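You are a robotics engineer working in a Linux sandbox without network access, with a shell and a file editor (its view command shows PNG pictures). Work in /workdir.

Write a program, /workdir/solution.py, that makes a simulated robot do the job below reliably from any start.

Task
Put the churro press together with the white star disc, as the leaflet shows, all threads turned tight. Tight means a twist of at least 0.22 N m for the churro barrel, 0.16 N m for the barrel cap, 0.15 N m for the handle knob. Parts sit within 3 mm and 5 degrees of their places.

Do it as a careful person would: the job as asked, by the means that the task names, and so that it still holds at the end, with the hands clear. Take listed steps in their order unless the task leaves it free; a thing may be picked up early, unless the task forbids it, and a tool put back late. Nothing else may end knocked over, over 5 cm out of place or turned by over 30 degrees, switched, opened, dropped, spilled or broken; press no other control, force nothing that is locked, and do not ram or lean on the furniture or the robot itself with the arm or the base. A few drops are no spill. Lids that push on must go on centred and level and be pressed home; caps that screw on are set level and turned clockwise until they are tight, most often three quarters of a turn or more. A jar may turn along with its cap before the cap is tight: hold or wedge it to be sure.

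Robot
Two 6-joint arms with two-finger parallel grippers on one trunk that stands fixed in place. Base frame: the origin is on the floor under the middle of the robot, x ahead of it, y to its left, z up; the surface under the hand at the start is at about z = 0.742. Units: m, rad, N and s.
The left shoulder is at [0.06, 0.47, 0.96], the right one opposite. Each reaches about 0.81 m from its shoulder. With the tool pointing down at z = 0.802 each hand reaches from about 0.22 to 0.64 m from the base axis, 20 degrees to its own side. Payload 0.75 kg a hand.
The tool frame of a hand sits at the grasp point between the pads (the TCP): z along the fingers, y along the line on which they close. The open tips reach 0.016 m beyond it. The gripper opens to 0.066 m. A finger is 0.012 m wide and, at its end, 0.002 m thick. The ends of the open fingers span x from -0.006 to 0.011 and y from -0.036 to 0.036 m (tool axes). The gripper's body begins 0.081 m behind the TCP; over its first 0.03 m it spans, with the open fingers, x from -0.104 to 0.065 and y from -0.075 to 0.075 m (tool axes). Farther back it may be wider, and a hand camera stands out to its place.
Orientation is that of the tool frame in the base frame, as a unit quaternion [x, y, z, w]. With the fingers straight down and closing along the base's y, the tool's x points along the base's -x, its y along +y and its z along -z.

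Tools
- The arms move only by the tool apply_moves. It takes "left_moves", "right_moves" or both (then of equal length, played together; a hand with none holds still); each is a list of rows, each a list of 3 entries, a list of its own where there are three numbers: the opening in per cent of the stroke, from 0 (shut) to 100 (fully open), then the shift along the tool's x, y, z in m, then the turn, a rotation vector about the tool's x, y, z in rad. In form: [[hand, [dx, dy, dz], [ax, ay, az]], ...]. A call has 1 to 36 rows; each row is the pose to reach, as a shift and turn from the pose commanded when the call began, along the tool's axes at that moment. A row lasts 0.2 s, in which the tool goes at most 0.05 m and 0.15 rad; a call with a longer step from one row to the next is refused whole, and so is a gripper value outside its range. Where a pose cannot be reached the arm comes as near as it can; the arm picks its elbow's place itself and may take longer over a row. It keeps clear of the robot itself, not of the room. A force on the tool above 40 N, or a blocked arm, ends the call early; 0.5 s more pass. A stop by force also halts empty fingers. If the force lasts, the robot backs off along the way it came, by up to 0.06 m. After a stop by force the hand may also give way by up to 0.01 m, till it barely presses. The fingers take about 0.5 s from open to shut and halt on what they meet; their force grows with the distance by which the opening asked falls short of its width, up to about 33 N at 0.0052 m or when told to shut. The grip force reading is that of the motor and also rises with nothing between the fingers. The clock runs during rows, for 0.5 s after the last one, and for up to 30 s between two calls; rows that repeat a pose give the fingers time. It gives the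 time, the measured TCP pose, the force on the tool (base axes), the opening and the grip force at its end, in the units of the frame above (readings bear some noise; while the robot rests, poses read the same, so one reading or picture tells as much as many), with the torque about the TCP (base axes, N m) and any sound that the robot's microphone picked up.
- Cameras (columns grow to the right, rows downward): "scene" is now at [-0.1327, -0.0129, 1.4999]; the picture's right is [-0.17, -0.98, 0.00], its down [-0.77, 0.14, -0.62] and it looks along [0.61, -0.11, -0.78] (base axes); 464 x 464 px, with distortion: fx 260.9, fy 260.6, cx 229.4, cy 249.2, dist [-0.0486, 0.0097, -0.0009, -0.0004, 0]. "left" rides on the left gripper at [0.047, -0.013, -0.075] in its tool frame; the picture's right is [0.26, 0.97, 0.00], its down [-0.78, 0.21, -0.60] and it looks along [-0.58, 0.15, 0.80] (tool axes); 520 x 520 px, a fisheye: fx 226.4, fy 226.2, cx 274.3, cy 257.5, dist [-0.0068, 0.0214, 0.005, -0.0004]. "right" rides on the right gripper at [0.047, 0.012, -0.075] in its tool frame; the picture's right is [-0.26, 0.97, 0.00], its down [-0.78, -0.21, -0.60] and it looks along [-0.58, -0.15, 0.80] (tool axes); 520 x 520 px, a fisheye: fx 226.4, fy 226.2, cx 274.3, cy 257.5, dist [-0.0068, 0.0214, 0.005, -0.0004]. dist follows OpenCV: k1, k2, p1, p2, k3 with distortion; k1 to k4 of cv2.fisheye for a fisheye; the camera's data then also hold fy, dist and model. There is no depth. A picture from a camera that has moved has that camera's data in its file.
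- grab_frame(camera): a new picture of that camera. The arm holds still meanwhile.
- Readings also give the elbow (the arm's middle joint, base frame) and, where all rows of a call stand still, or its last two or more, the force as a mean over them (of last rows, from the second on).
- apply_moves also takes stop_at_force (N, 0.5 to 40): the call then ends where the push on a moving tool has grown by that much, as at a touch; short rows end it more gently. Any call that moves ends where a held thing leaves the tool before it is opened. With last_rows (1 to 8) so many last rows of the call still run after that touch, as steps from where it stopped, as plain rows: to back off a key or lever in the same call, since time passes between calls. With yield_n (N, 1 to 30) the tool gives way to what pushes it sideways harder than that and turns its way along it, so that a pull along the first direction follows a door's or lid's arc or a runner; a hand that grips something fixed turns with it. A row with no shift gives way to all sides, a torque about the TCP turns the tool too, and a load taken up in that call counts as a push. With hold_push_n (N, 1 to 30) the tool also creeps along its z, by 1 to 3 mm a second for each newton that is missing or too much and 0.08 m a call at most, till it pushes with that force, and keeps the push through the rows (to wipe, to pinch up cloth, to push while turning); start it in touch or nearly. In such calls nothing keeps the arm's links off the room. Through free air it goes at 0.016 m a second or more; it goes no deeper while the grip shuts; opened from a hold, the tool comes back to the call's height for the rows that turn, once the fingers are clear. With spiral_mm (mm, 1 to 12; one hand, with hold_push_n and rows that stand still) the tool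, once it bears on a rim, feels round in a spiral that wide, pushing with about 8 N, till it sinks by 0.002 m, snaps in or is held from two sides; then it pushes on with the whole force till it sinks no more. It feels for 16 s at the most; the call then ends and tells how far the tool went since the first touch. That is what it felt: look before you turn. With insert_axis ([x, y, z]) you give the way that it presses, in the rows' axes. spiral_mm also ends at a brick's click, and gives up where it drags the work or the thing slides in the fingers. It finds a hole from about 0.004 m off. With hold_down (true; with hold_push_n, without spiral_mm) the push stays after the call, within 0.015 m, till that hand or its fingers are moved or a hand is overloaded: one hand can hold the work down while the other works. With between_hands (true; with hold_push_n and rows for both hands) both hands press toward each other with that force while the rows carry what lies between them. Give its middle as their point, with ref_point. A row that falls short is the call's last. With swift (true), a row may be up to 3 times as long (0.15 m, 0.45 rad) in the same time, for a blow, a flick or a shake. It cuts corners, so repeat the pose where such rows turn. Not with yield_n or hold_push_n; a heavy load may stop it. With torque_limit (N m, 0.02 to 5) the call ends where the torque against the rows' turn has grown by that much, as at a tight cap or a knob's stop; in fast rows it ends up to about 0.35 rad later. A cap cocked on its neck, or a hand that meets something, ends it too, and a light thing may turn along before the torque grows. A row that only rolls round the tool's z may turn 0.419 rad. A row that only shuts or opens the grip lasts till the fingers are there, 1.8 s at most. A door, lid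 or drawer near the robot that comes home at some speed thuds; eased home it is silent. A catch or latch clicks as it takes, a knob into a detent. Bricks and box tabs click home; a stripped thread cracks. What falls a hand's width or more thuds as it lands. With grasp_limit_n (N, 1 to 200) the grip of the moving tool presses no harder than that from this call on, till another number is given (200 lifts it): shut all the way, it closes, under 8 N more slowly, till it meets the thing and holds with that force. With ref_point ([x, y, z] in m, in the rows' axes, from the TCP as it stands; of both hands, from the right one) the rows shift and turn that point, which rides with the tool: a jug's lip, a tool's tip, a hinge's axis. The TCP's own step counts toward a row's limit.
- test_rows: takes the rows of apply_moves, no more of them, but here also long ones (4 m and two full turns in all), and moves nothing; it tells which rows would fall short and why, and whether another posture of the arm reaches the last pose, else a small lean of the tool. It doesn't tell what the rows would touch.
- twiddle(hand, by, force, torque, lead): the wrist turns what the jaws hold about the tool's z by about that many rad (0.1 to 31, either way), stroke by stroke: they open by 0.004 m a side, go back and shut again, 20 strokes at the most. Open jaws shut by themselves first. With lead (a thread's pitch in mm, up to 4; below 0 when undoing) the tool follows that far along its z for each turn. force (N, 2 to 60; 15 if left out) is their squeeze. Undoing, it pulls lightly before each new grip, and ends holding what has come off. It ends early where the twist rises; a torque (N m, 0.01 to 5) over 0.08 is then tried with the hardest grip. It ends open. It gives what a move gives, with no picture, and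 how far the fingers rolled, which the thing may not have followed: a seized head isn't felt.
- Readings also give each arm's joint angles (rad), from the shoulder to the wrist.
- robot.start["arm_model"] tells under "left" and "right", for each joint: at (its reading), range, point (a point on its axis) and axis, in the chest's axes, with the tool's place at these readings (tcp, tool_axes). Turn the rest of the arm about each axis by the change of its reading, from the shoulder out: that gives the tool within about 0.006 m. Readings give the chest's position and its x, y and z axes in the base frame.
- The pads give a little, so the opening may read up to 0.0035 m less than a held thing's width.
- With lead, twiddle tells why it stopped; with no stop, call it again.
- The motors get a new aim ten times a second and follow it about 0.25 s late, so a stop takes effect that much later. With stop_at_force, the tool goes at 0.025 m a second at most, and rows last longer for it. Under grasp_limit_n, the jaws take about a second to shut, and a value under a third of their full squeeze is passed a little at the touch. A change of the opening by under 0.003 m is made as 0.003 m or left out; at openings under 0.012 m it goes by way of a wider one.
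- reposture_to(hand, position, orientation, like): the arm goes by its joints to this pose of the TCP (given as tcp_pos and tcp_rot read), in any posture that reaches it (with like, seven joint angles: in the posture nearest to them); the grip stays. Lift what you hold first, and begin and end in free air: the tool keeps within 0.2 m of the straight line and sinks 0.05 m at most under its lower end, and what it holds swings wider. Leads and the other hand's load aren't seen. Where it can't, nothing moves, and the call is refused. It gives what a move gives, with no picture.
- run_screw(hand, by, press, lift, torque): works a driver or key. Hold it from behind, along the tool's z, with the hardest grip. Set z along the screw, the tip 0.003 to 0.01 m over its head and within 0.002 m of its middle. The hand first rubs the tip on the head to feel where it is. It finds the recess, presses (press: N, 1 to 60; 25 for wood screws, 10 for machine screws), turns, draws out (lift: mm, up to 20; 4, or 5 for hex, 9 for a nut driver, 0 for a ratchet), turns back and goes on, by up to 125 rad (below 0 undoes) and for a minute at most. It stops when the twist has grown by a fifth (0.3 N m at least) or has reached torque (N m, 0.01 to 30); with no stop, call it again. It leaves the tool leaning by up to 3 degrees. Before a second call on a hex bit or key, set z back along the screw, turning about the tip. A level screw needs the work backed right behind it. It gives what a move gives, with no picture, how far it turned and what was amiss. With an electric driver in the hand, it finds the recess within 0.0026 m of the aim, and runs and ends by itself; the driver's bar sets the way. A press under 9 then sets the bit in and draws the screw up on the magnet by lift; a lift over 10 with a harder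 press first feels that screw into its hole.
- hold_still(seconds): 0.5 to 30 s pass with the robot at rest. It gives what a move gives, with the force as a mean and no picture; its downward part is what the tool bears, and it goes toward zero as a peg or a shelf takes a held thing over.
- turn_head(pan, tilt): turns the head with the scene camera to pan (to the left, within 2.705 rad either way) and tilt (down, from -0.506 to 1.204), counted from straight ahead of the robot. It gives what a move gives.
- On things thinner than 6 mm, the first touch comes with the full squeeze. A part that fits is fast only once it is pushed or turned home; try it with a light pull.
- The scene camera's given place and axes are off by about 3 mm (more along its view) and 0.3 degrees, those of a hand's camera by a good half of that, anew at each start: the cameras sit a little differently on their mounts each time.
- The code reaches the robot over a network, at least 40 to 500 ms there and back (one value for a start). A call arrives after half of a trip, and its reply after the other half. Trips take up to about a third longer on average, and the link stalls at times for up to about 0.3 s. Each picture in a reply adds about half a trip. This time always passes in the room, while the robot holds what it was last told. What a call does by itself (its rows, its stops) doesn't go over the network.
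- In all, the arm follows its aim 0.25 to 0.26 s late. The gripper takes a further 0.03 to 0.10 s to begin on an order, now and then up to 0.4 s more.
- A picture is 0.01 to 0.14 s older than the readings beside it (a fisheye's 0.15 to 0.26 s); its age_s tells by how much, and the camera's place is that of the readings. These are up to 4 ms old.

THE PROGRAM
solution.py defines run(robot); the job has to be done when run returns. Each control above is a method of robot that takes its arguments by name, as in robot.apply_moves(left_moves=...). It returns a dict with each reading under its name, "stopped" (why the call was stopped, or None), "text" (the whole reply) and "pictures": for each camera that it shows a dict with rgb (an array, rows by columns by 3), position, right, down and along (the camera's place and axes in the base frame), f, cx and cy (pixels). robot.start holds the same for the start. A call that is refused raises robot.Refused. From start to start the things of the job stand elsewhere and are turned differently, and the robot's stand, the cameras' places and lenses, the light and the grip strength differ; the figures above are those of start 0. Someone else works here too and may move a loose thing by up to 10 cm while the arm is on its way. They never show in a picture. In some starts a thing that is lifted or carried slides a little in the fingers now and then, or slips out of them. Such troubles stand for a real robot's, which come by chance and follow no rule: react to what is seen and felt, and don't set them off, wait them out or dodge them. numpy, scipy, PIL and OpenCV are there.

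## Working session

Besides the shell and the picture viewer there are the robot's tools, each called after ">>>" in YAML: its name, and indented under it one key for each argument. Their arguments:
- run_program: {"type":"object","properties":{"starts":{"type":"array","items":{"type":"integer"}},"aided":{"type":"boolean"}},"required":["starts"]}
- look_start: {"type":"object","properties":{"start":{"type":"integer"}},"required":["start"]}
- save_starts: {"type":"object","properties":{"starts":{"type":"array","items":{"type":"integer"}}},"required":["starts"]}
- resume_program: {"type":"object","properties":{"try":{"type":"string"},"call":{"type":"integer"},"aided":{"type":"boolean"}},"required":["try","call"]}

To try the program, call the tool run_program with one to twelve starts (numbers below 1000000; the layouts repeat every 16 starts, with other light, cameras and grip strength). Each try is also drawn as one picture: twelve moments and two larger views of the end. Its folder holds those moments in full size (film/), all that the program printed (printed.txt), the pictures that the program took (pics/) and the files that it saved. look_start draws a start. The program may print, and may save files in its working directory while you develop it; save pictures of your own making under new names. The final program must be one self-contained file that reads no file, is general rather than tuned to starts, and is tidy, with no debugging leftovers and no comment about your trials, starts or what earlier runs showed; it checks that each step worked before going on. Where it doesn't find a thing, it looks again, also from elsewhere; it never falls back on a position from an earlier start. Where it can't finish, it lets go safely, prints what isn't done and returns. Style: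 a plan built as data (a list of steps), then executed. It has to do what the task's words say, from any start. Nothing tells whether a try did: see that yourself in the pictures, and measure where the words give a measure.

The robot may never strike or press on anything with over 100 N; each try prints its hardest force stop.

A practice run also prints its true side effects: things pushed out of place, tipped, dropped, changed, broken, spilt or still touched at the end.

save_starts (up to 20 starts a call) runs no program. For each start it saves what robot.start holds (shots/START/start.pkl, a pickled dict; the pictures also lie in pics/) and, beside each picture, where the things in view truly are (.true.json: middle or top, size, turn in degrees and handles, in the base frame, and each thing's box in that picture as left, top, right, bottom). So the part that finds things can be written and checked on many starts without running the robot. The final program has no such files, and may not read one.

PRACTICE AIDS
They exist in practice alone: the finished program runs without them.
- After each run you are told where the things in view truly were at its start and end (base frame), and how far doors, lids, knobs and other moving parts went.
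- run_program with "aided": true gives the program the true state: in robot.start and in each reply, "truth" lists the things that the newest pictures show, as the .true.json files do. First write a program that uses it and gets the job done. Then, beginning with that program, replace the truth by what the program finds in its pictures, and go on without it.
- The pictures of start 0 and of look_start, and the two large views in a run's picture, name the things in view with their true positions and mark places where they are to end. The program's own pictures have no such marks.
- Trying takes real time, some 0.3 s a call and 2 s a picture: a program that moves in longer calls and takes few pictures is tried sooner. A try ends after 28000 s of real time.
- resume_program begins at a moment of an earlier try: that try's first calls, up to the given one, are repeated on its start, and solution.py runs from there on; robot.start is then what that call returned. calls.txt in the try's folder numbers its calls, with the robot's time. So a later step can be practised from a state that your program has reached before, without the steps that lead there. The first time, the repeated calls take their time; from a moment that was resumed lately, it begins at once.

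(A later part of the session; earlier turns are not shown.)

```bash
cd /workdir && cat src/cs_search.py
```

```text
# ---------------------------------------------------------------- searching

LIKELY = 0.2  # the merit from which a part counts as found
LANDMARKS = ("board", "ribbon disc", "foot", "cap", "handle")  # plain enough for the head's camera alone
CIRCLE = np.array([(np.cos(angle), np.sin(angle), 0) for angle in np.arange(0, 6.28, 0.15)])
FLAT = ("ring", "star disc")
SEARCH_ORDER = LANDMARKS + FLAT + ("plunger", "barrel", "knob")


class Survey:
    """What several pictures of the table show together."""

    def __init__(self, world, pictures):
        self.world, self.pictures = world, pictures

    def votes(self, colour, points):
        """For each point, in how many pictures it has that colour, and how many show it."""
        pixels = [picture.project(points) for picture in self.pictures]
        return (sum(sample(picture.maps[colour] * picture.clear, at) for picture, at in zip(self.pictures, pixels)),
                sum(sample(picture.clear, at) for picture, at in zip(self.pictures, pixels)))

    def floor(self, name, spots):
        """The height at which a part would lie at some spots."""
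        world = self.world
        if name == "board" or "board" not in world.bearer:
            return world.height()
        pedestals = carry(world.pose("board"), PEDESTALS)
        raised = norm(spots[..., None, :] - pedestals[:, :2]).min(-1) < 30 * MM
        return np.where(raised, pedestals[0, 2], world.ground(spots))

    def guesses(self, name, tilt):
        """The poses in which a part, lying at that lean, would best cover a patch of its colour."""
        kind = KINDS[name]
        rest = kind.resting(tilt)
        skin = carry(rest, kind.shape.skin)
        level = skin[norm(skin[:, :2]) > 0.8 * norm(skin[:, :2]).max(), 2].mean()
        coloured, shown = self.votes(kind.colour, plane(self.floor(name, GRID) + level))
        share = coloured / (shown + 0.3)
        if kind.colour == "dark":
            blobs, _ = ndimage.label(share > 0.7)
            share[ndimage.binary_dilation((blobs > 0) & (np.bincount(blobs.ravel())[blobs] > 90), iterations=3)] = 0
        angles, half, scores = np.arange(0, kind.period(tilt) or 0.1, 10 * DEG), int(kind.shape.reach / CELL) + 6, []
        for angle in angles:
            patch = np.zeros((2 * half + 1, 2 * half + 1), bool)
            patch[tuple(half + np.round(carry(turn("z", angle), skin)[:, :2] / CELL).astype(int).T)] = True
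            patch = ndimage.binary_fill_holes(ndimage.binary_closing(patch))
            halo = ndimage.binary_dilation(patch, iterations=3) & ~patch
            scores.append(cv2.filter2D(share, -1, patch / patch.sum() - halo / halo.sum()))
        best, poses = np.max(scores, axis=0), []
        least = max(0.4 * best.max(), 0.1)
        while best.max() > least and len(poses) < 5:
            cell = np.unravel_index(best.argmax(), best.shape)
            spot, angle = GRID[cell], angles[np.argmax([score[cell] for score in scores])]
            poses.append(shift(*spot, self.floor(name, spot)) @ turn("z", angle) @ rest)
            best[norm(GRID - spot) < 40 * MM] = 0
        return poses + [spun(kind, pose, np.pi) for pose in poses if kind.period(tilt) > np.pi]

    def views(self, name, pose):
        """The nearest pictures that would show a part at a pose."""
        body = carry(pose, KINDS[name].shape.hull)
        return sorted((picture for picture in self.pictures if picture.shows(body).mean() > 0.5),
                      key=lambda picture: norm(picture.eye[:3, 3] - body.mean(0)))[:5]

    def merits(self, name, pose, slides):
        """How well the pictures show a part at a pose, for each of some slides from it."""
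        world, kind = self.world, KINDS[name]
        poses = {other: world.pose(other) for other in world.present()}
        poses.update({name: pose}, **{other: pose @ world.relative(other, name) for other in world.borne(name)})
        body, views = carry(pose, kind.shape.hull), self.views(name, pose)
        on_board = carry(pose, kind.shape.points)[:, 2].min() > world.height() + 5 * MM
        sums, count = np.zeros((4, len(slides))), 0
        for picture in views:
            line = world.outline(picture, name, poses)
            points, normals = line.points[~line.plain], line.normals[~line.plain]
            pixels, colour = picture.project(points + slides[:, None]), picture.maps[kind.colour]
            inner, outer, around = (pixels + margin * normals for margin in (-1.8, 1.3, 4))
            edge = sample(colour, inner) - sample(colour, outer)
            if kind.colour == "steel":  # it mirrors its surroundings, and unlike paper it is shaded
                edge = 0.4 * edge + 0.7 * ramp(norm(sample(picture.rgb, inner) - sample(picture.rgb, outer)), 8, 50)
                shades = sample(picture.rgb, picture.project(0.75 * body + 0.25 * body.mean(0) + slides[:, None])).sum(-1)
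                edge *= ramp(np.divide(*np.quantile(shades + 1, (0.9, 0.3), axis=1)), 0.9, 1.25)[:, None]
            sums += [edge.sum(1), sample(colour, around).sum(1),
                     sample(picture.maps["green"] + on_board * picture.maps["wood"], around).sum(1),
                     sample(colour, picture.project(body + slides[:, None])).mean(1) * len(points)]
            count += len(points)
        edged, spilt, apart, filled = sums / max(count, 20)
        edged *= 1 if len(views) >= min(len(self.pictures), 2) else 0.5
        return edged * ramp(spilt, 0.6, 0.1) * ramp(apart, 0.1, 0.45) * ramp(filled, 0.15, 0.45)

    def refine(self, name, pose):
        """Moves a guess to where it fits best. Gives its merit and pose."""
        kind = KINDS[name]
        for step in (3.5 * MM, 1.5 * MM, 0.7 * MM):
            slides = step * np.array([(x, y, 0) for x in range(-4, 5) for y in range(-4, 5)])
            turns = np.array([-1, 0, 1]) * 1.5 * step / kind.shape.reach if kind.period(lean(pose)) else [0]
            tried = [(self.merits(name, spun(kind, pose, angle), slides), angle) for angle in turns]
            merits, angle = max(tried, key=lambda each: each[0].max())
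            pose = shift(*slides[merits.argmax()]) @ spun(kind, pose, angle)
            if merits.max() < 0.7 * LIKELY:
                break
        return merits.max(), pose

    def taken(self, name, pose):
        """Whether another part is already where this one would be."""
        world, middle = self.world, carry(pose, KINDS[name].shape.middle)[:2]
        for other in set(world.present()) - {name, "board", *world.borne(name)}:
            rim = cv2.convexHull(carry(world.pose(other), KINDS[other].shape.hull)[:, :2].astype(np.float32))
            if name != "board" and cv2.pointPolygonTest(rim, tuple(middle), True) > -5 * MM:
                return True
        return False

    def support(self, name, pose):
        """The share of a part's outline that lies on edges, once it is fitted from that pose."""
        trial, shares = copy.deepcopy(self.world), []
        trial.lay(name, pose, 2 * MM)
        for picture in self.views(name, pose):
            trial.read(picture.readings)
            trial.state, trial.doubt, support = trial.fit(copy.copy(picture), [name])
            shares += support.values()
        return np.mean(shares or 0)

    def find(self, names, rests=slice(None)):
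        """Looks all over the table for these parts."""
        for name in names:
            kind = KINDS[name]
            found = [(*self.refine(name, pose), tilt) for tilt in kind.rests[rests]
                     for pose in self.guesses(name, tilt) if not self.taken(name, pose)]
            found = [(merit * self.support(name, pose) ** 2 * (1.35 if tilt == kind.rests[0] else 1), pose)
                     for merit, pose, tilt in found if merit > LIKELY and not self.taken(name, pose)]
            merit, pose = max(found, key=lambda each: each[0], default=(0, None))
            if merit > (2.5 if kind.colour == "dark" or name in self.world.present() else 1) * LIKELY:
                self.world.lay(name, pose, (3 if len(self.pictures) > 1 else 10) * MM)

    def study(self):
        """Learns from all pictures in turn. Gives how well they support each part that they should show."""
        now, shares = self.world.readings, {}
        for picture in self.pictures:
            self.world.read(picture.readings)
            for name, share in self.world.learn(picture).items():
                shares.setdefault(name, []).append(share)
        self.world.read(now)
        return {name: np.quantile(each, 0.6) for name, each in shares.items()}

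    def revise(self):
        """Drops the parts that are not where they were believed to be, and looks for all that are lacking."""
        world = self.world
        self.study()
        shares = self.study()
        for name in shares:
            if shares[name] < 0.55 and world.bearer[name] == "table":
                world.lose(name)
        known = [name for name in world.present() if shares.get(name, 1) > SEEN or world.bearer[name] in SIDES]
        self.find([name for name in SEARCH_ORDER if name not in known])
        self.study()
        for name in {"barrel", "knob"}.intersection(world.present()).difference(known):
            if world.bearer[name] == "table":
                self.orient(name)
        for name in world.missing.intersection(FLAT):
            self.look_in_foot(name)
        self.chart()
        world.doubt *= 2.5 if len(known) <= len(LANDMARKS) else 1  # each picture has been counted three times

    def look_in_foot(self, name):
        """Takes a flat part to have fallen into the foot if its colour shows there."""
        pose = self.world.pose("foot") @ shift(z=28 * MM)
        coloured, shown = self.votes(KINDS[name].colour, carry(pose, KINDS[name].shape.skin))
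        if coloured.sum() > 0.12 * shown.sum():
            self.world.put(name, "foot", pose)

    def orient(self, name):
        """Turns the barrel or the knob end for end if its mark shows better that way round."""
        pose, mark = self.world.pose(name), {"barrel": self.flange, "knob": self.bore}[name]
        other = pose @ shift(z=KINDS[name].shape.height) @ turn("x", np.pi)
        if mark(other) > mark(pose) + 0.1:
            self.world.lay(name, spun(KINDS[name], pose, np.pi) if abs(pose[2, 2]) < 0.5 else other, 2 * MM)

    def flange(self, pose):
        """How plainly the band of the barrel's flange shows where it would at that pose."""
        outward, total = carry(pose, CIRCLE) - pose[:3, 3], 0
        points = carry(pose, 26.5 * MM * CIRCLE[:, None] + np.linspace(*FLANGE, 7)[:, None] * UP)
        for picture in self.pictures:
            facing = (unit(picture.eye[:3, 3] - points) * outward[:, None]).sum(-1) > 0.5
            rows = (facing & picture.shows(points)).all(1)
            total += norm(np.diff(sample(picture.rgb, picture.project(points[rows])), 2, axis=1)).sum()
        return total

    def bore(self, pose):
        """How plainly the dark hole in the knob's underside shows where it would at that pose."""
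        slides, total = MM * np.array([[(x, y, 0)] for x in range(-2, 3) for y in range(-2, 3)]), 0
        for picture in self.views("knob", pose):
            if unit((pose - picture.eye)[:3, 3]) @ pose[:3, 2] > 0.3 and picture.shows(carry(pose, slides)).all():
                hole, face = (sample(picture.rgb, picture.project(carry(pose, slides + radius * CIRCLE))).sum(-1) + 10
                              for radius in (MM, 6 * MM))
                total += 0.85 - (hole.mean(1) / np.quantile(face, 0.25, axis=1)).min()
        return total

    def chart(self):
        """Finds where the table is bare, and how tall the things may be that are no parts of the job."""
        world = self.world
        green, shown = self.votes("green", plane(world.height()))
        labels, _ = ndimage.label(ndimage.binary_opening(green > 0.5 * shown + 0.1, iterations=2))
        table = covered(GRID[labels == 1 + np.bincount(labels.ravel(), minlength=2)[1:].argmax()])
        bare = ndimage.binary_opening(table & (green > 0.9), iterations=2)
        parts = np.zeros(bare.shape, bool)
        for name in world.present():
            if world.root(name) == "table":
                parts |= covered(carry(world.pose(name), KINDS[name].shape.skin)[:, :2])
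        parts = ndimage.binary_dilation(parts, iterations=3)
        world.bare = GRID[bare | (parts & table)]
        spots = GRID[ndimage.binary_opening(table & ~bare & ~parts, iterations=2)]
        layers = [np.zeros((0, 3))]
        for height in world.height() + np.arange(0, 0.3, 0.01):
            layers.append(np.c_[spots, np.full(len(spots), height)])
            spots = spots[self.votes("green", layers[-1])[0] < 0.9]
        world.clutter = thinned(np.vstack(layers), 8 * MM)


def spun(kind, pose, angle):
    """A part's pose, turned about the upright through its middle."""
    middle = carry(pose, kind.shape.middle)
    return shift(*middle) @ turn("z", angle) @ shift(*-middle) @ pose


def covered(spots):
    """The cells of the grid within the hull of some spots."""
    cells = np.round((spots - GRID[0, 0]) / CELL).astype(np.int32)[:, ::-1]
    return cv2.fillConvexPoly(np.zeros(GRID.shape[:2], np.uint8), cv2.convexHull(cells), 1) > 0
```

```bash
cd /workdir && cat src/d_motion.py src/e_grasps.py
```

```text
# ---------------------------------------------------------------- moving

STRAIGHTEST = 0.42  # the elbow's reading at which the arm is taken to be stretched
LEAST_STEP = MM * np.array([2, 4, 4, 3, 3, 3])  # a joint that breaks loose jumps about this far
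STIFFNESS = np.array([130, 300, 230, 55, 55, 9.5])  # of the joints, in N m per rad
DECK_EDGES = np.array([(0.163, 0.875), (0.135, 0.945)])  # x and z to which the robot keeps its arms off its own body
SWEEP = np.array([3, 3, 2, 1, 1, 0.3])  # how much each joint counts towards the length of a way
OTHER = dict(zip(SIDES, SIDES[::-1]))


class Halt(Setback):
    """A move ended early."""


class Arm:
    """Moves one arm along joint paths, aiming beyond them by as much as its soft joints will lag."""

    def __init__(self, robot, world, side):
        self.robot, self.world, self.side = robot, world, side
        self.lags = MM * np.array([[2.5, 4.1, 2.6, 2.5, 4, 2], [-2.5, 0.7, 0.4, -2.5, -2, -2]])  # falling, rising
        self.gape = STROKE
        self.reply = robot.start
        self.rest()

    @property
    def q(self):
        return self.world.joints[self.side]

    @property
    def tool(self):
        return self.world.pose(self.side)

    @property
    def opening(self):
        return self.world.opening[self.side]

    def call(self, control, **arguments):
        self.reply = getattr(self.robot, control)(**arguments)
        self.world.read(self.reply)
        return self.reply["stopped"]

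    @staticmethod
    def load(q):
        return 1 + abs(burden(q)) * (0, 1, 1, 0, 0, 0)

    def lag(self, q, rising):
        return np.where(rising, self.lags[1], self.lags[0]) * self.load(q)

    def rest_lag(self, q):
        """The lag at which friction bears nothing, so that the arm does not creep."""
        return self.lags.mean(0) * self.load(q)

    def swing_to(self, aim):
        """Commands a posture joint by joint. Tells whether the robot agreed."""
        pose = links(self.side, aim)[2]
        try:
            self.call("reposture_to", hand=self.side, position=pose[:3, 3].tolist(), like=np.insert(aim, 2, 0).tolist(),
                      orientation=Rotation.from_matrix(pose[:3, :3]).as_quat().tolist())
        except self.robot.Refused:
            return False
        self.aim = aim.copy()
        return True

    def rest(self):
        """Commands the posture that the arm is in, whatever was commanded before."""
        if not self.swing_to(self.q - self.rest_lag(self.q)):
            self.aim = self.q.copy()  # after a stop, the measured pose is the commanded one

    def ease(self):
        """Stops pressing."""
        self.play([self.q - self.rest_lag(self.q)])

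    def rows(self, aims):
        back = inverse(links(self.side, self.aim)[2])
        steps = [gap(np.eye(4), back @ links(self.side, aim)[2]) for aim in aims]
        return [[100 * self.gape / STROKE, step[:3].tolist(), step[3:].tolist()] for step in steps]

    def between(self, start, end, stride, swing):
        """Postures from one to another, so close that the tool goes and turns no more than that in each."""
        rolls = np.array_equal(start[:5], end[:5])
        count = 1
        while True:
            path = np.linspace(start, end, count + 1)
            poses = [links(self.side, q)[2] for q in path]
            excess = max(max(norm(step[:3]) / stride, norm(step[3:]) / (0.35 if rolls else swing))
                         for step in map(gap, poses, poses[1:]))
            if excess < 1:
                return list(path[1:])
            count = int(count * excess) + 1

    def play(self, aims, **options):
        """Commands these postures in turn. Rows cannot steer a wrist that is straight, so that is done by joints."""
        aims = [np.clip(aim, JOINT_LOW + 0.005, JOINT_HIGH - 0.005) for aim in aims]
        aims = [q for start, end in zip([self.aim] + aims, aims) for q in self.between(start, end, 48 * MM, 0.145)]
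        for straight, run in itertools.groupby(aims, lambda aim: abs(aim[4]) < 0.12):
            run = list(run)
            if straight and not options and self.swing_to(run[-1]):
                continue
            for batch in (run[first:first + 36] for first in range(0, len(run), 36)):
                stopped = self.call("apply_moves", **{self.side + "_moves": self.rows(batch)}, **options)
                self.aim = batch[-1]
                if stopped or abs(self.q - self.aim).max() > 0.3:
                    self.rest()
                    raise Halt(f"the {self.side} arm fell short: {stopped or 'it took another posture'}")

    def follow(self, path, free=True):
        """Moves through these joint readings. In free air, it learns from how far it falls short."""
        aims, last, lag, run = [], self.q, self.q - self.aim, np.zeros(6)
        for q in path:
            step = q - last
            run = np.where(step * run < 0, step, run + step)
            lag = np.where(abs(run) > 1e-3, self.lag(q, run > 0), lag)
            aims.append(q - lag)
            last = q
        self.play(aims + aims[-1:] * 2 + ([last - self.rest_lag(last)] if free else []))
        seen = (self.q - aims[-1]) / self.load(self.q)
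        for j, trust in ((1, 0.3), (2, 0.1)):
            if free and abs(run[j]) > 0.02:
                self.lags[int(run[j] > 0), j] += trust * np.clip(seen[j] - self.lags[int(run[j] > 0), j], -MM, MM)

    def pressing(self, q, force):
        """The aim at which the tool, stopped at that posture, presses straight down with that force."""
        give = -force * slope(lambda x: links(self.side, x)[2], q, range(6))[2] / STIFFNESS
        return q + give - np.where(abs(give) > 0.002, self.lag(q, give > 0), self.rest_lag(q))

    def twist(self):
        """The torque against a clockwise turn."""
        return self.reply[self.side + "_torque"][2]

    def grip(self, gape, force=200):
        self.gape = float(np.clip(gape, 0, STROKE))
        self.play([self.aim] * 4, grasp_limit_n=force)

    def nearest(self, tool, like):
        """The posture for a tool pose, drawn in towards the shoulder if it is out of reach."""
        for _ in range(150):
            found = self.world.postures(self.side, tool)
            if found and found[0][2] > STRAIGHTEST:
                q = min(found, key=lambda q: norm(wrap(q - like)))
                return np.clip(like + wrap(q - like), JOINT_LOW, JOINT_HIGH)
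            tool = shift(*2 * MM * unit((sided(self.side, SHOULDER) - tool)[:2, 3] + HAND * tool[:2, 2])) @ tool
        return like

    def line(self, q, tool, stride):
        """The postures on the straight way from one posture to a tool pose."""
        start = self.world.tool(self.side, q)
        twist, path = gap(start, tool), [q]
        count = int(max(norm(twist[:3]), 0.1 * norm(twist[3:])) / stride) + 1
        for k in range(count):
            path.append(self.nearest(nudged(start, twist * (k + 1) / count), path[-1]))
        return path[1:]

    def glide(self, tool, stride=6 * MM, free=True):
        self.follow(self.line(self.q, tool, stride), free)

    def roll_to(self, angle):
        self.play([np.r_[self.aim[:5], angle]] * 2)

    def waypoints(self, q, count):
        """Postures around one: above it, drawn back from it, beside it, and so many at random."""
        tool, random = self.world.tool(self.side, q), np.random.default_rng(0)
        inward = unit((sided(self.side, SHOULDER) - tool)[:2, 3])
        aside = 0.06 * inward[::-1] * (1, -1)
        twists = [np.r_[way, up, 0, 0, 0] for way in (0 * inward, 0.1 * inward, aside, -aside)
                  for up in (0.04, 0.1, 0.17, 0.25)]
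        twists += [size * (random.normal(size=6) * (0.1, 0.1, 0.07, 0.2, 0.2, 0.5) + (0, 0, 0.12, 0, 0, 0))
                   for size in np.linspace(0.2, 1.5, count)]
        return [self.nearest(nudged(tool, twist), q) for twist in twists]

    def travel(self, goal):
        """Goes to a posture by a short way that keeps clear of everything."""
        path = self.way_to(goal, 30) or self.way_to(goal, 150)
        if not path:
            raise Setback(f"the {self.side} arm finds no clear way")
        self.follow(path)

    def way_to(self, goal, count):
        """The postures on the best way through some waypoints, or None."""
        clearance = Clearance(self.world, self.side)
        ends = [(self.world.tool(self.side, q), clearance.room(q, self.opening)) for q in (self.q, goal)]

        def lack(q):
            tool = self.world.tool(self.side, q)
            wanted = min([25 * MM] + [room - MM + 0.25 * norm((tool - end)[:3, 3]) for end, room in ends])
            return max(wanted - clearance.room(q, self.opening), 0)

        def leg(a, b):
            return self.between(nodes[a], nodes[b], 25 * MM, 0.12)

        nodes = np.array([self.q, goal] + [q for end in (self.q, goal) for q in self.waypoints(end, count)
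                                           if lack(q) < 5 * MM])
        costs = cdist(nodes * SWEEP, nodes * SWEEP) + 0.1
        checked = set()
        while True:
            lengths, onward = dijkstra(costs, indices=1, return_predecessors=True)
            if lengths[0] == np.inf:
                return None
            legs = [(0, onward[0])]
            while legs[-1][1] != 1:
                legs.append((legs[-1][1], onward[legs[-1][1]]))
            if checked.issuperset(legs):
                return [q for a, b in legs for q in leg(a, b)]
            for a, b in set(legs) - checked:
                worst = max(map(lack, leg(a, b)))
                costs[a, b] = costs[b, a] = costs[a, b] + (0.3 * worst / MM if worst < 12 * MM else np.inf)
                checked |= {(a, b), (b, a)}

    def settle(self, tool, point=(0, 0, 0), within=0.7 * MM, height=3 * MM, askew=1.1 * DEG):
        """Brings a point of the tool frame to its place. Joints that stick are moved only if they must."""
        scale = np.array([within, within, height, askew, askew, askew])

        def place(q):
            return self.world.tool(self.side, q) @ shift(*point)

        stuck = 0
        for _ in range(12):
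            before, error = self.q, gap(place(self.q), tool @ shift(*point)) / scale
            if max(norm(error[:2]), abs(error[2]), norm(error[3:])) < 1 or stuck == 3:
                return
            effect = slope(place, self.q, range(6)) / scale[:, None]
            choices = []
            for used in itertools.product((0, 1), repeat=6):
                step = np.linalg.lstsq(effect * used, error, rcond=1e-3)[0] * used
                scatter = np.where(abs(step) < LEAST_STEP, 1, 0.35) * LEAST_STEP * used
                choices.append((norm(effect @ step - error) ** 2 + ((effect * scatter) ** 2).sum() * 0.15, step))
            step = min(choices[1:], key=lambda choice: choice[0])[1]
            self.follow(self.between(self.q, self.q + step, 3 * MM, 0.03))
            stuck = stuck + 1 if abs(self.q - before).max() < 0.0015 else 0


class Clearance:
    """Tells how much room an arm has among the things on the table."""

    def __init__(self, world, side, without=(), alone=False):
        self.world, self.side = world, side
        held = world.borne(side)
        standing = [name for name in world.present() if name not in (*held, *without, "board")]
        self.things = cKDTree(np.vstack([world.clutter, (9, 9, 9)]
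                                        + [carry(world.pose(name), KINDS[name].shape.skin) for name in standing]))
        self.load = np.vstack([np.zeros((0, 3))]
                              + [carry(world.relative(name, side), KINDS[name].shape.hull) for name in held])
        self.other = None if alone else world.balls(OTHER[side], world.joints[OTHER[side]], world.opening[OTHER[side]])

    def rooms(self, centres, radii):
        """For each ball, its distance from the things and the robot, and its height above the ground."""
        rooms = np.minimum(self.things.query(centres, distance_upper_bound=0.1)[0],
                           norm(np.maximum(centres[:, None, ::2] - DECK_EDGES, 0)).min(1))
        if self.other:
            rooms = np.minimum(rooms, (cdist(centres, self.other[0]) - self.other[1]).min(1))
        return rooms - radii, centres[:, 2] - radii - self.world.ground(centres, radii)

    def room(self, q, opening):
        centres, radii = self.world.balls(self.side, q, opening)
        centres = np.vstack([centres, carry(self.world.tool(self.side, q), self.load)])
        return np.min(self.rooms(centres, np.r_[radii, np.full(len(self.load), 2 * MM)]))
# ---------------------------------------------------------------- choosing grasps

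FINGERTIP = MM * np.array([(-2, 0, 16), (8.3, 0, 17.2)])
FINGERS = 2 * len(FINGER_BALLS)
TILTS = [tilt * DEG for tilt in (*range(-165, 181, 15), -50, 130)]  # the last two just let a low part be turned over
REGRASP_COST = 6.0
NEAREST = 0.275  # nothing is set down closer to the robot


@dataclass(frozen=True)
class Hold:
    """A way to hold a part: the jaws close across its axis, against which the tool is tilted."""
    side: str
    tilt: float
    height: float
    aside: float = 0.0
    along: float = 0.0
    cant: float = 0.0

    def pad(self, kind):
        """The point of the tool frame that takes the part. A shallow grip uses the fingertip's lower corner."""
        corner = max(5.5 * MM - kind.bite, 0) * np.clip(self.tilt / (30 * DEG), -1, 1)
        return np.array([3 * MM - corner if self.tilt else MM, 0, FINGERTIP[0, 2] - kind.bite])

    def grasp(self, kind):
        """The tool's pose in the part's frame, but for the turn about the part's axis."""
        attitude = DOWN @ turn("x", self.cant) @ turn("y", self.tilt)
        return shift(self.along, self.aside, self.height) @ attitude @ shift(*-self.pad(kind))


@dataclass
class Stance:
    """How an arm stands to a part."""
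    cost: float
    tool: np.ndarray
    q: np.ndarray


def holds(name, pose=np.eye(4)):
    kind = KINDS[name]
    cants = (0.0, 0.4, -0.4) if kind.overhang else [0.0]
    if on_edge(name, pose):
        return [Hold(side, tilt, kind.grips[0], 9 * MM, cant=np.pi / 2 + cant)
                for side, tilt, cant in itertools.product(SIDES, TILTS, cants)]
    return [Hold(*choice) for choice in itertools.product(
        SIDES, TILTS, kind.grips, {kind.wall, -kind.wall}, {0.0, kind.overhang, -kind.overhang}, cants)]


def on_edge(name, pose):
    """Whether a part is a bar that stands on its narrow side."""
    return KINDS[name].overhang and lean(pose) > 1


def strain(q):
    """How awkward a posture is."""
    spare = np.minimum(q - JOINT_LOW, (JOINT_HIGH - q) * (1, 6, 1, 1, 1, 1)).min()
    if spare < 0.1 or q[2] < STRAIGHTEST + 0.03 or abs(q[3]) > 1.75 or abs(q[4]) < 0.2:
        return np.inf
    return (ramp(spare, 0.4, 0.1) + ramp(q[2], 0.8, STRAIGHTEST) + ramp(abs(q[4]), 0.5, 0.2) + 0.5 * (q[4] < 0)
            + 0.5 * q[3] ** 2 + 0.03 * q[5] ** 2)


def easiest(world, side, tool):
    """The strain and the posture in which a tool pose is best reached."""
    return min([(strain(q), q) for q in world.postures(side, tool)], key=lambda each: each[0], default=(np.inf, None))


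def stances(clearance, name, pose, grasp, lift=0.0, every=None):
    """The ways in which an arm can have that grasp on a part at that pose and as much higher, the best first."""
    world, side, kind = clearance.world, clearance.side, KINDS[name]
    opening, ground, found = min(kind.width + 16 * MM, STROKE), world.ground(pose[:3, 3]), []
    tips = np.vstack([FINGERTIP + (0, way * opening / 2, 0) for way in (1, -1)])
    for spin in np.arange(0, 6.28, every or kind.symmetry or 15 * DEG):
        tool = pose @ turn("z", spin) @ grasp
        too_low = ground - carry(tool, tips)[:, 2].min()
        if tool[2, 2] > 0.05 or too_low > 7 * MM:
            continue
        tool = tool @ shift(z=max(too_low, 0) / tool[2, 2]) if abs(tool[2, 1]) > 0.1 else shift(z=max(too_low, 0)) @ tool
        cost, q = easiest(world, side, tool)
        if lift and cost < np.inf:
            cost = max(cost, easiest(world, side, shift(z=lift) @ tool)[0])
        if cost == np.inf:
            continue
        centres, radii = world.balls(side, q, opening)
        rooms, heights = clearance.rooms(centres, radii)
        own = cdist(centres[FINGERS:], carry(pose, kind.shape.hull)).min(1) - radii[FINGERS:]
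        room = min(rooms[:FINGERS].min() + 4 * MM, rooms[FINGERS:].min(), heights[FINGERS:].min(), own.min() + 8 * MM,
                   clearance.rooms(centres + standoff(tool), radii)[0].min())
        if room > 7 * MM and heights.min() > -5 * MM:
            cost += 3 * ramp(room, 25 * MM, 7 * MM) ** 2 + 1.5 * (1 + tool[2, 2]) + (25 if kind.overhang else 10) * tool[2, 1] ** 2
            found.append(Stance(cost, tool, q))
    return sorted(found, key=lambda stance: stance.cost)


def standoff(tool):
    """From where the tool comes to a grasp."""
    return 45 * MM * unit(0.5 * UP - tool[:3, 2])


def options(world, name, pose, among=None, lift=0.0, without=()):
    """The best stance for each hold that is possible on a part at that pose."""
    clearances = {side: Clearance(world, side, (name, *world.borne(name), *without), alone=True) for side in SIDES}
    found = {hold: stances(clearances[hold.side], name, pose, hold.grasp(KINDS[name]), lift)
             for hold in among or holds(name, pose)}
    return {hold: ways[0] for hold, ways in found.items() if ways}


def free_spots(world, ignored, radius, cost):
    """Bare spots of the table with that much room around them: the cheapest first, and well apart."""
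    bare = np.zeros(GRID.shape[:2], bool)
    bare[tuple(np.round((world.bare - GRID[0, 0]) / CELL).astype(int).T)] = True
    things = [carry(world.pose(name), KINDS[name].shape.skin) for name in world.present() if name not in ignored]
    things = np.vstack(things + [world.clutter, (9, 9, 9)])
    spots, rooms = GRID[bare], CELL * ndimage.distance_transform_edt(np.pad(bare, 1))[1:-1, 1:-1][bare]
    rooms = np.minimum(rooms, cKDTree(things[:, :2]).query(spots)[0]) - radius
    from_tall = cKDTree(things[things[:, 2] > world.height() + 0.065, :2]).query(spots)[0]
    costs = cost(spots) + 0.15 * ramp(rooms, 0.04, 0) + 0.2 * ramp(from_tall, 0.14, 0.05)
    costs[(rooms < 8 * MM) | (spots[:, 0] < NEAREST) | (world.ground(spots) > world.height())] = np.inf
    while costs.min() < np.inf:
        spot = spots[costs.argmin()]
        costs[norm(spots - spot) < 0.05] = np.inf
        yield spot


def reach(side, spots):
    return norm(spots - sided(side, SHOULDER)[:2, 3])


def remoteness(spots):
    """How far spots lie outside the area in which the right hand points straight down and the left can still reach."""
    return 2 * np.maximum(reach("right", spots) - 0.53, 0) + 0.5 * np.maximum(reach("left", spots) - 0.66, 0)


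def berths(world, name, tilt, cost):
    """For each of the best free spots, the poses in which a part can lie there at that lean."""
    kind = KINDS[name]
    rest = kind.resting(tilt)
    radius = norm(carry(rest, kind.shape.hull)[:, :2]).max()
    for spot in itertools.islice(free_spots(world, [name, *world.borne(name)], radius, cost), 16 if tilt == 0 else 7):
        yield [shift(*spot, world.height()) @ turn("z", angle) @ rest
               for angle in np.arange(0, 6.28 if np.sin(tilt) > 0.1 else kind.symmetry or 0.1, 45 * DEG)]


def route(world, name, wanted):
    """How to take a part so as to get one of the wanted holds on it in the end.

    Gives the hold, and the pose in which to set the part down for a new hold if one is needed; or None."""
    kind = KINDS[name]
    here = options(world, name, world.pose(name))
    if not (here and wanted):
        return None
    onward = {hold: (stance.cost, None) for hold, stance in wanted.items()}

    def best(choices):
        costs = {hold: choices[hold].cost + onward[hold][0] for hold in choices if hold in onward}
        return min(costs.items(), key=lambda each: each[1], default=(None, np.inf))

    stations = []
    for tilt in dict.fromkeys((0, *kind.rests[:2])):
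        for poses in berths(world, name, tilt, remoteness):
            if best(here)[1] < (REGRASP_COST + 3 if tilt == 0 else 4 * REGRASP_COST):
                break
            stations += [(pose, options(world, name, pose)) for pose in poses]
            for pose, choices in stations * 2:
                further = REGRASP_COST + best(choices)[1]
                for hold, stance in choices.items():
                    if stance.cost + further < onward.get(hold, (np.inf,))[0]:
                        onward[hold] = (stance.cost + further, pose)
    hold = best(here)[0]
    return hold and (hold, onward[hold][1])
```

```bash
cd /workdir && cat src/f_handling.py src/h_plan.py; cat exp/odd.py
```

```text
# ---------------------------------------------------------------- handling

PARKED = postures("right", shift(0.25, -0.52, 1.08) @ DOWN)[0]
# From where the hands look over the table, round by round: x, y (for the right hand), roll and pitch of the tool.
VANTAGES = [[(0.33, -0.16, 0, 0.2), (0.42, -0.12, 1.5, 0), (0.46, -0.16, -1.5, 0.1), (0.38, -0.05, 2.9, 0.3)],
            [(0.3, -0.28, -2.4, 0.2), (0.5, -0.28, 2.4, 0.3), (0.52, -0.05, 2.9, 0.6), (0.3, 0.04, 0.8, 0.4)]]


class Workshop:
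    """The robot at its table: looks, takes parts and sets them down."""

    def __init__(self, robot):
        self.robot, self.world = robot, World()
        self.world.read(robot.start)
        self.arms = {side: Arm(robot, self.world, side) for side in SIDES}

    def snap(self, camera):
        picture = self.world.picture(camera, self.robot.grab_frame(camera=camera)["pictures"][camera])
        if camera in SIDES and self.arms[camera].gape and self.world.pose(camera)[2, 2] < -0.8:
            self.world.learn_mount(picture)
        return picture

    def look(self, camera, names=None, sought=()):
        return self.world.learn(self.snap(camera), names, sought)

    def park(self, side):
        if abs(self.arms[side].q - PARKED)[:3].max() > 0.1:
            self.arms[side].travel(PARKED)

    def survey(self):
        """Looks over the whole table until the places of all parts are known."""
        world = self.world
        for side in SIDES:
            self.park(side)
        self.robot.turn_head(pan=0, tilt=0.9)
        survey = Survey(world, [self.snap("scene")])
        if not world.bearer:
            survey.find(LANDMARKS, slice(1))
        level = max([1.0] + [carry(world.pose(name), KINDS[name].shape.hull)[:, 2].max() + 0.07
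                             for name in world.present() if world.root(name) == "table"])
        for vantages in VANTAGES:
            for side in (side for side in SIDES if not world.borne(side)):
                self.arms[side].gape = STROKE
                for x, y, roll, pitch in vantages:
                    tool = shift(x, y, level) @ turn("z", 0.9) @ turn("y", -pitch) @ DOWN @ turn("z", roll)
                    self.arms[side].travel(postures("right", tool)[0])
                    survey.pictures.append(self.snap(side))
                self.park(side)
            survey.revise()
            lacking = [name for name in KINDS if KINDS[name].grips and name not in world.present()]
            if not lacking:
                return
        raise Setback(f"not to be found: {', '.join(lacking)}")

    def holder(self, name):
        return self.arms[self.world.root(name)]

    def clasps(self, arm, name):
        """Whether the fingers are as far apart as that part is wide."""
        return -4.5 * MM < arm.opening - KINDS[name].width < 3 * MM

    def confirm(self, side, name):
        support = self.look(side, sought=[name])
        if max(support.get(part, 0) for part in (name, *self.world.borne(name))) < SEEN:
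            raise Setback(f"the {name} is not where it should be")

    def approach(self, name, side, way):
        """Brings the open fingers of a hand around a part, looking at it on the way."""
        world, arm, kind = self.world, self.arms[side], KINDS[name]
        self.park(OTHER[side])
        arm.gape = min(kind.width + (12 if kind.wall else 22) * MM, STROKE)
        away, grasp = standoff(way.tool), inverse(world.pose(name)) @ way.tool
        arm.travel(arm.nearest(shift(*away) @ way.tool, way.q))
        for share in (0.45, 0):
            world.unsettle(name, 2 * MM)
            self.confirm(side, name)
            tool = shift(*share * away) @ world.pose(name) @ grasp
            arm.glide(tool)
        arm.settle(tool, within=1.2 * MM, height=max(MM, kind.bite / 3))

    def pick(self, name, hold):
        world, arm, kind = self.world, self.arms[hold.side], KINDS[name]
        self.park(OTHER[hold.side])
        ways = stances(Clearance(world, hold.side, (name, *world.borne(name))), name, world.pose(name), hold.grasp(kind))
        if not ways:
            raise Setback(f"there is no room to take the {name}")
        self.approach(name, hold.side, ways[0])
        arm.grip(0, 10 if kind.wall else 200)
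        if not self.clasps(arm, name):
            raise Setback(f"the fingers missed the {name}")
        pose = world.relative(name, hold.side)
        world.put(name, hold.side, arm.tool @ shift(y=-carry(pose, (0, 0, hold.height))[1] - hold.aside) @ pose)
        world.loosen(name, (MM, 0.4 * MM, MM), np.array([1.5, 3, 1.5]) * (3 if kind.wall else 1) * DEG, hold.pad(kind))
        self.lift(name)

    def lift(self, name):
        """Raises a part that has just been taken: straight up if there is room, else the way the hand came."""
        arm = self.holder(name)
        clearance = Clearance(self.world, arm.side)
        arm.glide(max((shift(*way) @ arm.tool for way in (35 * MM * UP, standoff(arm.tool))),
                      key=lambda tool: min(clearance.room(arm.nearest(tool, arm.q), arm.opening), 7 * MM)))
        self.confirm(arm.side, name)

    def let_go(self, name, by=8 * MM):
        self.holder(name).grip(KINDS[name].width + 2 * by)

    def hover(self, name, pose, lift, without=()):
        """Brings a held part to that height above a pose. Gives the pose, turned about its axis as suits the arm."""
        arm = self.holder(name)
        grasp = inverse(self.world.relative(name, arm.side))
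        ways = stances(Clearance(self.world, arm.side, without, alone=True), name, pose, grasp, lift)
        if not ways:
            raise Setback(f"the {name} cannot be brought to its place as it is held")
        arm.travel(arm.nearest(shift(z=lift) @ ways[0].tool, ways[0].q))
        return ways[0].tool @ inverse(grasp)

    def tool_for(self, name, pose):
        return pose @ inverse(self.world.relative(name, self.world.root(name)))

    def sink(self, name, pose):
        """Lowers a held part towards a pose until it is stopped. Gives how far above the pose it then is."""
        arm = self.holder(name)

        def left():
            return (self.world.pose(name) - pose)[2, 3]

        start = left()
        while left() > -8 * MM:
            before = left()
            step = 15 * MM if 18 * MM < before < start - 40 * MM else 6 * MM
            arm.glide(self.tool_for(name, shift(z=before - step) @ pose), step / 3, free=False)
            if left() > before - step / 3:
                arm.play([arm.pressing(arm.q, 8)] * 3)
                if left() > before - step / 2:
                    break
        return left()

    def set_down(self, name, pose, falls=None):
        """Puts a held part on the table. If it cannot stay in that pose, falls tells how it will move when let go."""
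        world, arm = self.world, self.holder(name)
        level = -(KINDS[name].shape.points @ pose[2, :3]).min()
        pose = self.hover(name, shift(z=world.height() + level - pose[2, 3]) @ pose, 25 * MM)
        self.look(arm.side, sought=[name])
        pose[2, 3] = world.height() + level
        arm.glide(self.tool_for(name, pose), 3 * MM, free=False)
        self.sink(name, pose)
        pose[:2, 3] = world.pose(name)[:2, 3]
        arm.ease()
        arm.grip(arm.opening + 17 * MM)
        world.lay(name, *((pose, 2 * MM) if falls is None else (pose @ falls, 5 * MM)))
        arm.glide(shift(*standoff(arm.tool)) @ arm.tool)
        self.confirm(arm.side, name)
        if name == "knob" and name in world.fallen:
            Survey(world, [self.snap(arm.side)]).orient(name)

    def fetch(self, name, wanted):
        """Gets a part into one of the wanted holds, setting it down on the way if need be."""
        for _ in range(5):
            hold, station = route(self.world, name, wanted) or (None, None)
            if hold is None:
                break
            self.pick(name, hold)
            if station is None:
                return
            self.set_down(name, station)
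        raise Setback(f"no hand gets the hold on the {name} that it needs")

    def berth(self, name, tilts):
        """A pose, at the first possible of some leans, in which a held part can be set down."""
        world, side = self.world, self.world.root(name)
        clearance, grasp = Clearance(world, side, alone=True), inverse(world.relative(name, side))
        for tilt in tilts:
            for pose in itertools.chain(*berths(world, name, tilt, remoteness)):
                if stances(clearance, name, pose, grasp, 25 * MM):
                    return pose, tilt
        raise Setback(f"there is no place for the {name}")

    def empty_hands(self):
        for name in [name for side in SIDES for name in self.world.borne(side)[:1]]:
            self.set_down(name, self.berth(name, (0, *KINDS[name].rests))[0])

    def topple(self, name):
        """Takes a bar that stands on its edge by the top, and sets it down so far tipped that it falls flat.

        If the hold does not allow that, the bar is stood where it is easier to take."""
        world, kind = self.world, KINDS[name]
        ways = options(world, name, world.pose(name))
        hold = min(ways, key=lambda hold: ways[hold].cost + 5 * abs(hold.tilt))
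        arm = self.arms[hold.side]
        self.approach(name, hold.side, ways[hold])
        arm.grip(0)
        world.put(name, hold.side, arm.tool @ inverse(replace(hold, cant=np.pi / 2).grasp(kind)))
        world.unsettle(name, 2 * MM)
        self.lift(name)
        pose, tilt = self.berth(name, DEG * np.array([42, 138, 90]))
        falls = inverse(kind.resting(tilt)) @ shift(y=11 * MM * np.cos(tilt))
        self.set_down(name, pose, falls if np.sin(tilt) < 0.9 else None)
# ---------------------------------------------------------------- the plan

PLAN = [
    ("site", "foot"),
    ("drop_in", "star disc"),
    ("drop_in", "ring"),
    ("put_on", "barrel"),
    ("screw", "barrel"),
    ("tighten", "barrel"),
    ("put_on", "plunger"),
    ("put_on", "cap"),
    ("tighten", "cap"),
    ("square_up", "plunger"),
    ("put_on", "handle"),
    ("put_on", "knob"),
    ("tighten", "knob"),
]
ATTEMPTS = 6


def execute(job, plan):
    """Carries out the steps in turn; after a setback, also those again whose part has left its place."""
    setbacks, bearings = collections.Counter(), bool(job.done)
    while (step := next((step for step in plan if step not in job.done), None)) and setbacks[step] < ATTEMPTS:
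        action, name = step
        try:
            if bearings:
                getattr(job, action)(name)
                job.done.add(step)
            else:
                job.recover(setbacks[step] > 1)
                job.done = {(action, name) for action, name in job.done if name in job.fitted}
                bearings = True
        except (Setback, job.robot.Refused) as trouble:
            print(f"{action} {name}: {trouble}")
            setbacks[step] += 1
            bearings = False


def run(robot):
    job = Job(robot)
    execute(job, PLAN)
    job.stand_back()
    undone = [" ".join(step) for step in PLAN if step not in job.done]
    if undone:
        print("Not done:", ", ".join(undone))
    else:
        print("The churro press is put together and its threads are tight.")
ATTEMPTS=3
SETS=[{'cap':1,'knob':1,'ring':0},{'cap':2,'knob':2,'star disc':0},{'foot':1,'knob':1,'plunger':1},{'foot':2,'cap':2,'plunger':1}]
def main(robot):
    k=int(abs(robot.start['left_tcp_pos'][0])*1e4+.5)%4; log('SET',SETS[k]); _r=Job.recover
    def recover(s,afresh):
        _r(s,afresh)
        while SETS[k]:
            n,ti=SETS[k].popitem(); t=KINDS[n].rests[ti]; log('ODD',n,ti)
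            s.shift_to(n,(p for ps in berths(s.world,n,t,lambda x:norm(x-(.42,-.22))) for p in ps)); s.world.fallen.add(n); log('ODDED',tr(n))
        if not s.__dict__.get('odd'):
            s.odd=1
            for n in s.world.fallen: s.world.lose(n)
            mark('odd',s); _r(s,False)
            for n in s.world.fallen: log('FOUND',round(lean(s.world.pose(n))/DEG),round(np.arctan2(*s.world.pose(n)[1::-1,2])/DEG),tr(n))
    Job.recover=recover
    whole(robot)
```

```bash
cd /workdir && sed -n 1,280p src/g_assembly.py
```

```text
# ---------------------------------------------------------------- assembling

@dataclass(frozen=True)
class Seat:
    """Where a part goes. Heights are those of its underside, on the axis of the part named."""
    base: str
    gates: tuple            # (part, height) of each opening that it has to meet, from the top down
    rest: float             # where it stops when it is only pushed
    tilts: tuple = None     # the range of holds in which either hand may bring it; None for the right, from above


@dataclass(frozen=True)
class Thread:
    turns: float
    pitch: float
    tight: float
    counter: str            # the part that the left hand holds against the turn
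    grip: float             # how high on the part the right fingertips come


SEATS = {
    "star disc": Seat("foot", (("foot", 35.7 * MM),), 18 * MM, (-46 * DEG, 46 * DEG)),
    "ring": Seat("foot", (("foot", 35.7 * MM),), 23.6 * MM, (-46 * DEG, 46 * DEG)),
    "barrel": Seat("foot", (("foot", 35.7 * MM),), 33 * MM),
    "plunger": Seat("barrel", (("barrel", 120 * MM),), 0.5 * MM, (-46 * DEG, 91 * DEG)),
    "cap": Seat("barrel", (("plunger", 172.7 * MM), ("barrel", 120 * MM)), 118.8 * MM),
    "handle": Seat("plunger", (("plunger", 172.7 * MM),), 149.7 * MM),
    "knob": Seat("plunger", (("plunger", 172.7 * MM),), 170.2 * MM),
}
THREADS = {
    "barrel": Thread(2, 3 * MM, 0.22, "foot", 104 * MM),
    "cap": Thread(2, 3 * MM, 0.16, "barrel", 1 * MM),
    "knob": Thread(6, 1 * MM, 0.15, "handle", 5 * MM),
}
COUNTER_HOLDS = {
    "foot": [Hold("left", tilt * DEG, 28 * MM) for tilt in (-60, -63)],
    "barrel": [Hold("left", -90 * DEG, height * MM) for height in (55, 70)],
    "handle": [Hold("left", tilt * DEG, 6 * MM, along=36 * MM) for tilt in (80, 90)],
}
WORKPLACE = np.array([0.33, -0.07])
# How far from the press each loose part has to lie, and how long a lane towards the left shoulder it has to leave.
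ELBOW_ROOM = {"star disc": (0.075, 0), "ring": (0.075, 0), "plunger": (0.125, 0.25), "barrel": (0.11, 0),
              "cap": (0.11, 0), "handle": (0.13, 0), "knob": (0.11, 0)}
SPARE_TORQUE = 0.16  # what the friction of wrist and thread may take from the twist that is read
FIRST_TURN = 1.5     # how far a thread is turned by the grip that brought it
GAP = 5 * MM         # how far above an opening a part is lined up


def workable(spots, margin=0.0):
    """Whether the right hand can point straight down on a press at these spots."""
    return (reach("right", spots) < 0.53 + margin) & (spots[..., 0] > NEAREST - margin)


def crowds(name, spots, sites, margin=0.0):
    """Whether a loose part at a spot is in the way of a press at a site."""
    room, length = ELBOW_ROOM[name]
    lane = unit(sided("left", SHOULDER)[:2, 3] - sites)
    along = np.clip(((spots - sites) * lane).sum(-1), 0, length)
    return norm(spots - sites - along[..., None] * lane) < room + margin


class Job(Workshop):
    """The steps of the leaflet. The right hand turns; the left hand holds against it."""

    def __init__(self, robot):
        super().__init__(robot)
        self.place, self.fitted, self.steadied = WORKPLACE, set(), None
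        self.done = set()
        self.wound = {}  # how far each thread has been turned

    def press(self):
        return ["foot"] + self.world.borne("foot")

    def on_press(self, name):
        return name in self.press()

    def above(self, base, height, like=np.eye(4)):
        """The level pose at some height on a part's axis."""
        return shift(*carry(self.world.pose(base), (0, 0, height))) @ turn("z", heading(like))

    def watch(self, side, name):
        """Looks at a part and the press with a hand's camera, and with that of the hand that holds the press."""
        self.world.let_slide("foot", MM)
        names = list({name, *self.press()})
        views = [self.look(camera, names, [name, "foot"]) for camera in ["left"] * (self.steadied == "handle") + [side]]
        support = {part: max(view.get(part, 0) for view in views) for part in set().union(*views)}
        if support.pop(name, 0) < SEEN:
            raise Setback(f"the {name} is not where it should be")
        if max(support.values(), default=1) < SEEN:
            raise Setback("the press is not where it should be")

    def glance(self):
        """Looks over the table with the head, to see whether a part has been moved."""
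        support = self.look("scene")
        for name in self.loose():
            if support.get(name, 1) < 0.1 and not KINDS[name].wall:
                raise Setback(f"the {name} seems to have been moved")

    # ---- making room

    def loose(self):
        return [name for name in ELBOW_ROOM if self.world.bearer[name] == "table"]

    def shift_to(self, name, places):
        """Stands a part in the first of some places to which it can be brought."""
        self.unblock(name)
        for pose in places:
            wanted = options(self.world, name, pose)
            if route(self.world, name, wanted):
                self.fetch(name, wanted)
                return self.set_down(name, pose)
        raise Setback(f"there is no place for the {name}")

    def handy(self, name, pose):
        """Whether the hand that fits a part could take it at that pose with the whole press standing at its place."""
        if SEATS[name].tilts or name == "barrel":
            return True
        world, barrel = copy.copy(self.world), KINDS["barrel"].shape.hull
        world.clutter = np.vstack([world.clutter, barrel * (1.3, 1.3, 1.75) + (*self.place, world.height())])
        return bool(options(world, name, pose, [hold for hold in holds(name, pose) if hold.side == "right"],
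                            without=["foot", *itertools.takewhile(name.__ne__, SEATS)]))

    def set_aside(self, name, away_from=None):
        """Moves a part to where it is in the way neither of the press nor of the other part named."""
        def cost(spots):
            barred = crowds(name, spots, self.place, 15 * MM)
            if away_from:
                barred |= norm(spots - self.world.middle(away_from)[:2]) < 0.22
            return np.where(barred, np.inf, abs(remoteness(spots) - 0.15 * (name == "plunger")))

        self.shift_to(name, (pose for poses in berths(self.world, name, 0, cost) for pose in poses
                             if self.handy(name, pose)))

    def unblock(self, name):
        """Sees to it that a hand can take a part, moving away others that keep both hands from it."""
        world = self.world
        for _ in range(6):
            pose = world.pose(name)
            if options(world, name, pose):
                if not on_edge(name, pose):
                    return
                self.topple(name)
                continue
            blockers = self.loose()
            for other in sorted(blockers, key=lambda other: -norm(world.middle(other) - world.middle(name))):
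                if options(world, name, pose, without=set(blockers) - {other}):
                    blockers.remove(other)
            movable = [other for other in blockers if options(world, other, world.pose(other))]
            if not (movable and options(world, name, pose, without=blockers)):
                break
            self.set_aside(movable[0], name)
        self.fitted.discard("foot")  # the press may have to make way
        raise Setback(f"no hand can take the {name} as it lies")

    def pinned(self, name):
        """Whether the press keeps both hands from a loose part."""
        world, pose = self.world, self.world.pose(name)
        return (not options(world, name, pose, without=self.loose())
                and options(world, name, pose, without=self.loose() + self.press()))

    def site(self, name):
        """Stands the foot where both hands can work on it, and moves the parts that would be in their way."""
        world = self.world
        self.empty_hands()
        pinned = list(filter(self.pinned, self.loose()))

        def cost(spots):
            crowding = sum(crowds(part, world.middle(part)[:2], spots) for part in self.loose())
            crowding += sum(10 * crowds(part, world.middle(part)[:2], spots, 10 * MM) for part in pinned)
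            return np.where(workable(spots), norm(spots - WORKPLACE) + 0.08 * crowding, np.inf)

        spots = free_spots(world, [*set(self.loose()).difference(pinned), *self.press()], 36 * MM, cost)
        here = world.pose(name)[:2, 3]
        best = next(filter(self.carriage, spots), here) if "barrel" in self.fitted else next(spots, None)
        if best is None:
            raise Setback("there is no room to work")
        stays = lean(world.pose(name)) < 0.1 and (cost(here) < cost(best) + 0.06 or norm(here - best) < 15 * MM)
        self.place = here if stays else best
        for part in (part for part in self.loose() if part not in pinned):
            if crowds(part, world.middle(part)[:2], self.place) or not self.handy(part, world.pose(part)):
                self.set_aside(part)
        if not stays and "barrel" in self.fitted:
            self.move_press(best)
        elif not stays:
            self.shift_to(name, [shift(*best, world.height())])
        self.fitted.add(name)

    def carriage(self, spot, without=ELBOW_ROOM):
        """The hand and the stance in which the press is best taken by its barrel to be carried to a spot, or None."""
        world, pose, without = self.world, self.world.pose("barrel"), [*self.press(), *without]
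        among = [hold for hold in holds("barrel") if abs(hold.tilt) > 70 * DEG]
        here, there = (options(world, "barrel", each, among, 25 * MM, without)
                       for each in (pose, shift(*spot - pose[:2, 3]) @ pose))
        hold = min(here.keys() & there, key=lambda hold: here[hold].cost + there[hold].cost, default=None)
        return hold and (hold.side, here[hold])

    def move_press(self, spot):
        side, way = self.carriage(spot, ()) or (None, None)
        if not way:
            raise Setback("there is no room to carry the press")
        self.approach("barrel", side, way)
        self.arms[side].grip(0)
        if not self.clasps(self.arms[side], "barrel"):
            raise Setback("the fingers missed the barrel")
        self.world.put("foot", side, self.world.pose("foot"))
        self.lift("foot")
        self.set_down("foot", shift(*spot, self.world.height()))

    # ---- putting parts on

    def bring(self, name):
        """Fetches a part and holds it over its place."""
        world, seat = self.world, SEATS[name]
        top = self.above(*seat.gates[0], world.pose(seat.base))
        low = top if seat.base == "foot" else self.above(seat.base, seat.rest, top)
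        lift = (top - low)[2, 3] + 12 * MM + 2 * KINDS[name].bite
        among = ([hold for hold in holds(name) if seat.tilts[0] < hold.tilt < seat.tilts[1]] if seat.tilts
                 else [Hold("right", 0, KINDS[name].grips[0])])
        if world.root(name) not in SIDES:
            self.release()
            self.glance()
            self.unblock(name)
            self.fetch(name, options(world, name, low, among, lift, self.press()))
        return self.hover(name, low, lift, self.press())

    def line_up(self, name, like, base, height):
        """Centres a held part at some height on the axis of another."""
        world, arm = self.world, self.holder(name)
        arm.glide(self.tool_for(name, self.above(base, height + 2 * MM, like)), 3 * MM)
        for _ in range(6):
            self.watch(arm.side, name)
            goal = self.above(base, height, like)
            off = gap(goal, world.pose(name))
            if norm(off[:2]) < 0.7 * MM and abs(off[2]) < 2 * MM and norm(off[3:5]) < 2 * DEG:
                return
            arm.settle(self.tool_for(name, goal), world.relative(name, arm.side)[:3, 3], 0.5 * MM, 1.5 * MM)

    def drop_in(self, name):
        """Lays a flat part into the foot."""
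        if self.on_press(name):
            return self.inspect(name)
        world, seat = self.world, SEATS[name]
        like, arm = self.bring(name), self.holder(name)
        world.let_slide("foot", 2 * MM)
        self.watch(arm.side, name)
        self.line_up(name, like, "foot", seat.gates[0][1] + 4 * MM)
        self.let_go(name, 3 * MM)
        self.leave(name)
        arm.glide(shift(z=25 * MM) @ arm.tool)
        self.check_seated(arm.side, name)

    def level(self, name):
        """How high a part should sit on its base by now."""
        pitch = THREADS[name].pitch if name in THREADS else 0
        return SEATS[name].rest - pitch * self.wound.get(name, 0) / (2 * np.pi)

    def leave(self, name, within=1.5 * MM):
        """Takes a part to sit in its place."""
        base = SEATS[name].base
        self.world.put(name, base, self.above(base, self.level(name), self.world.pose(name)))
        self.world.loosen(name, within * np.array([0.6, 0.6, 1]), within * np.array([17, 17, 35 * bool(KINDS[name].symmetry)]))

    def check_seated(self, side, name):
        self.watch(side, name)
        pose = self.world.relative(name, SEATS[name].base)
        doubt = np.sqrt(self.world.doubt.diagonal()[self.world.at[name]])
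        off = abs(np.r_[pose[:3, 3] - self.level(name) * UP, lean(pose)]) - 2 * doubt[:4]
        if (off > (2.5 * MM, 2.5 * MM, 3 * MM, 5 * DEG)).any():
            self.fitted.discard(name)
            raise Setback(f"the {name} does not sit in its place")
        self.fitted.add(name)

    def inspect(self, name):
        """Looks from several sides at a part that has been left on the press, until it is seen to sit in its place."""
        arm = self.arms["right"]
        self.park("left")
        for roll in np.linspace(-1.2, 1.2, 4):
            arm.gape = STROKE
            arm.travel(self.astride(SEATS[name].base, self.level(name) + KINDS[name].shape.height + 30 * MM, roll))
            if name in FLAT:
```

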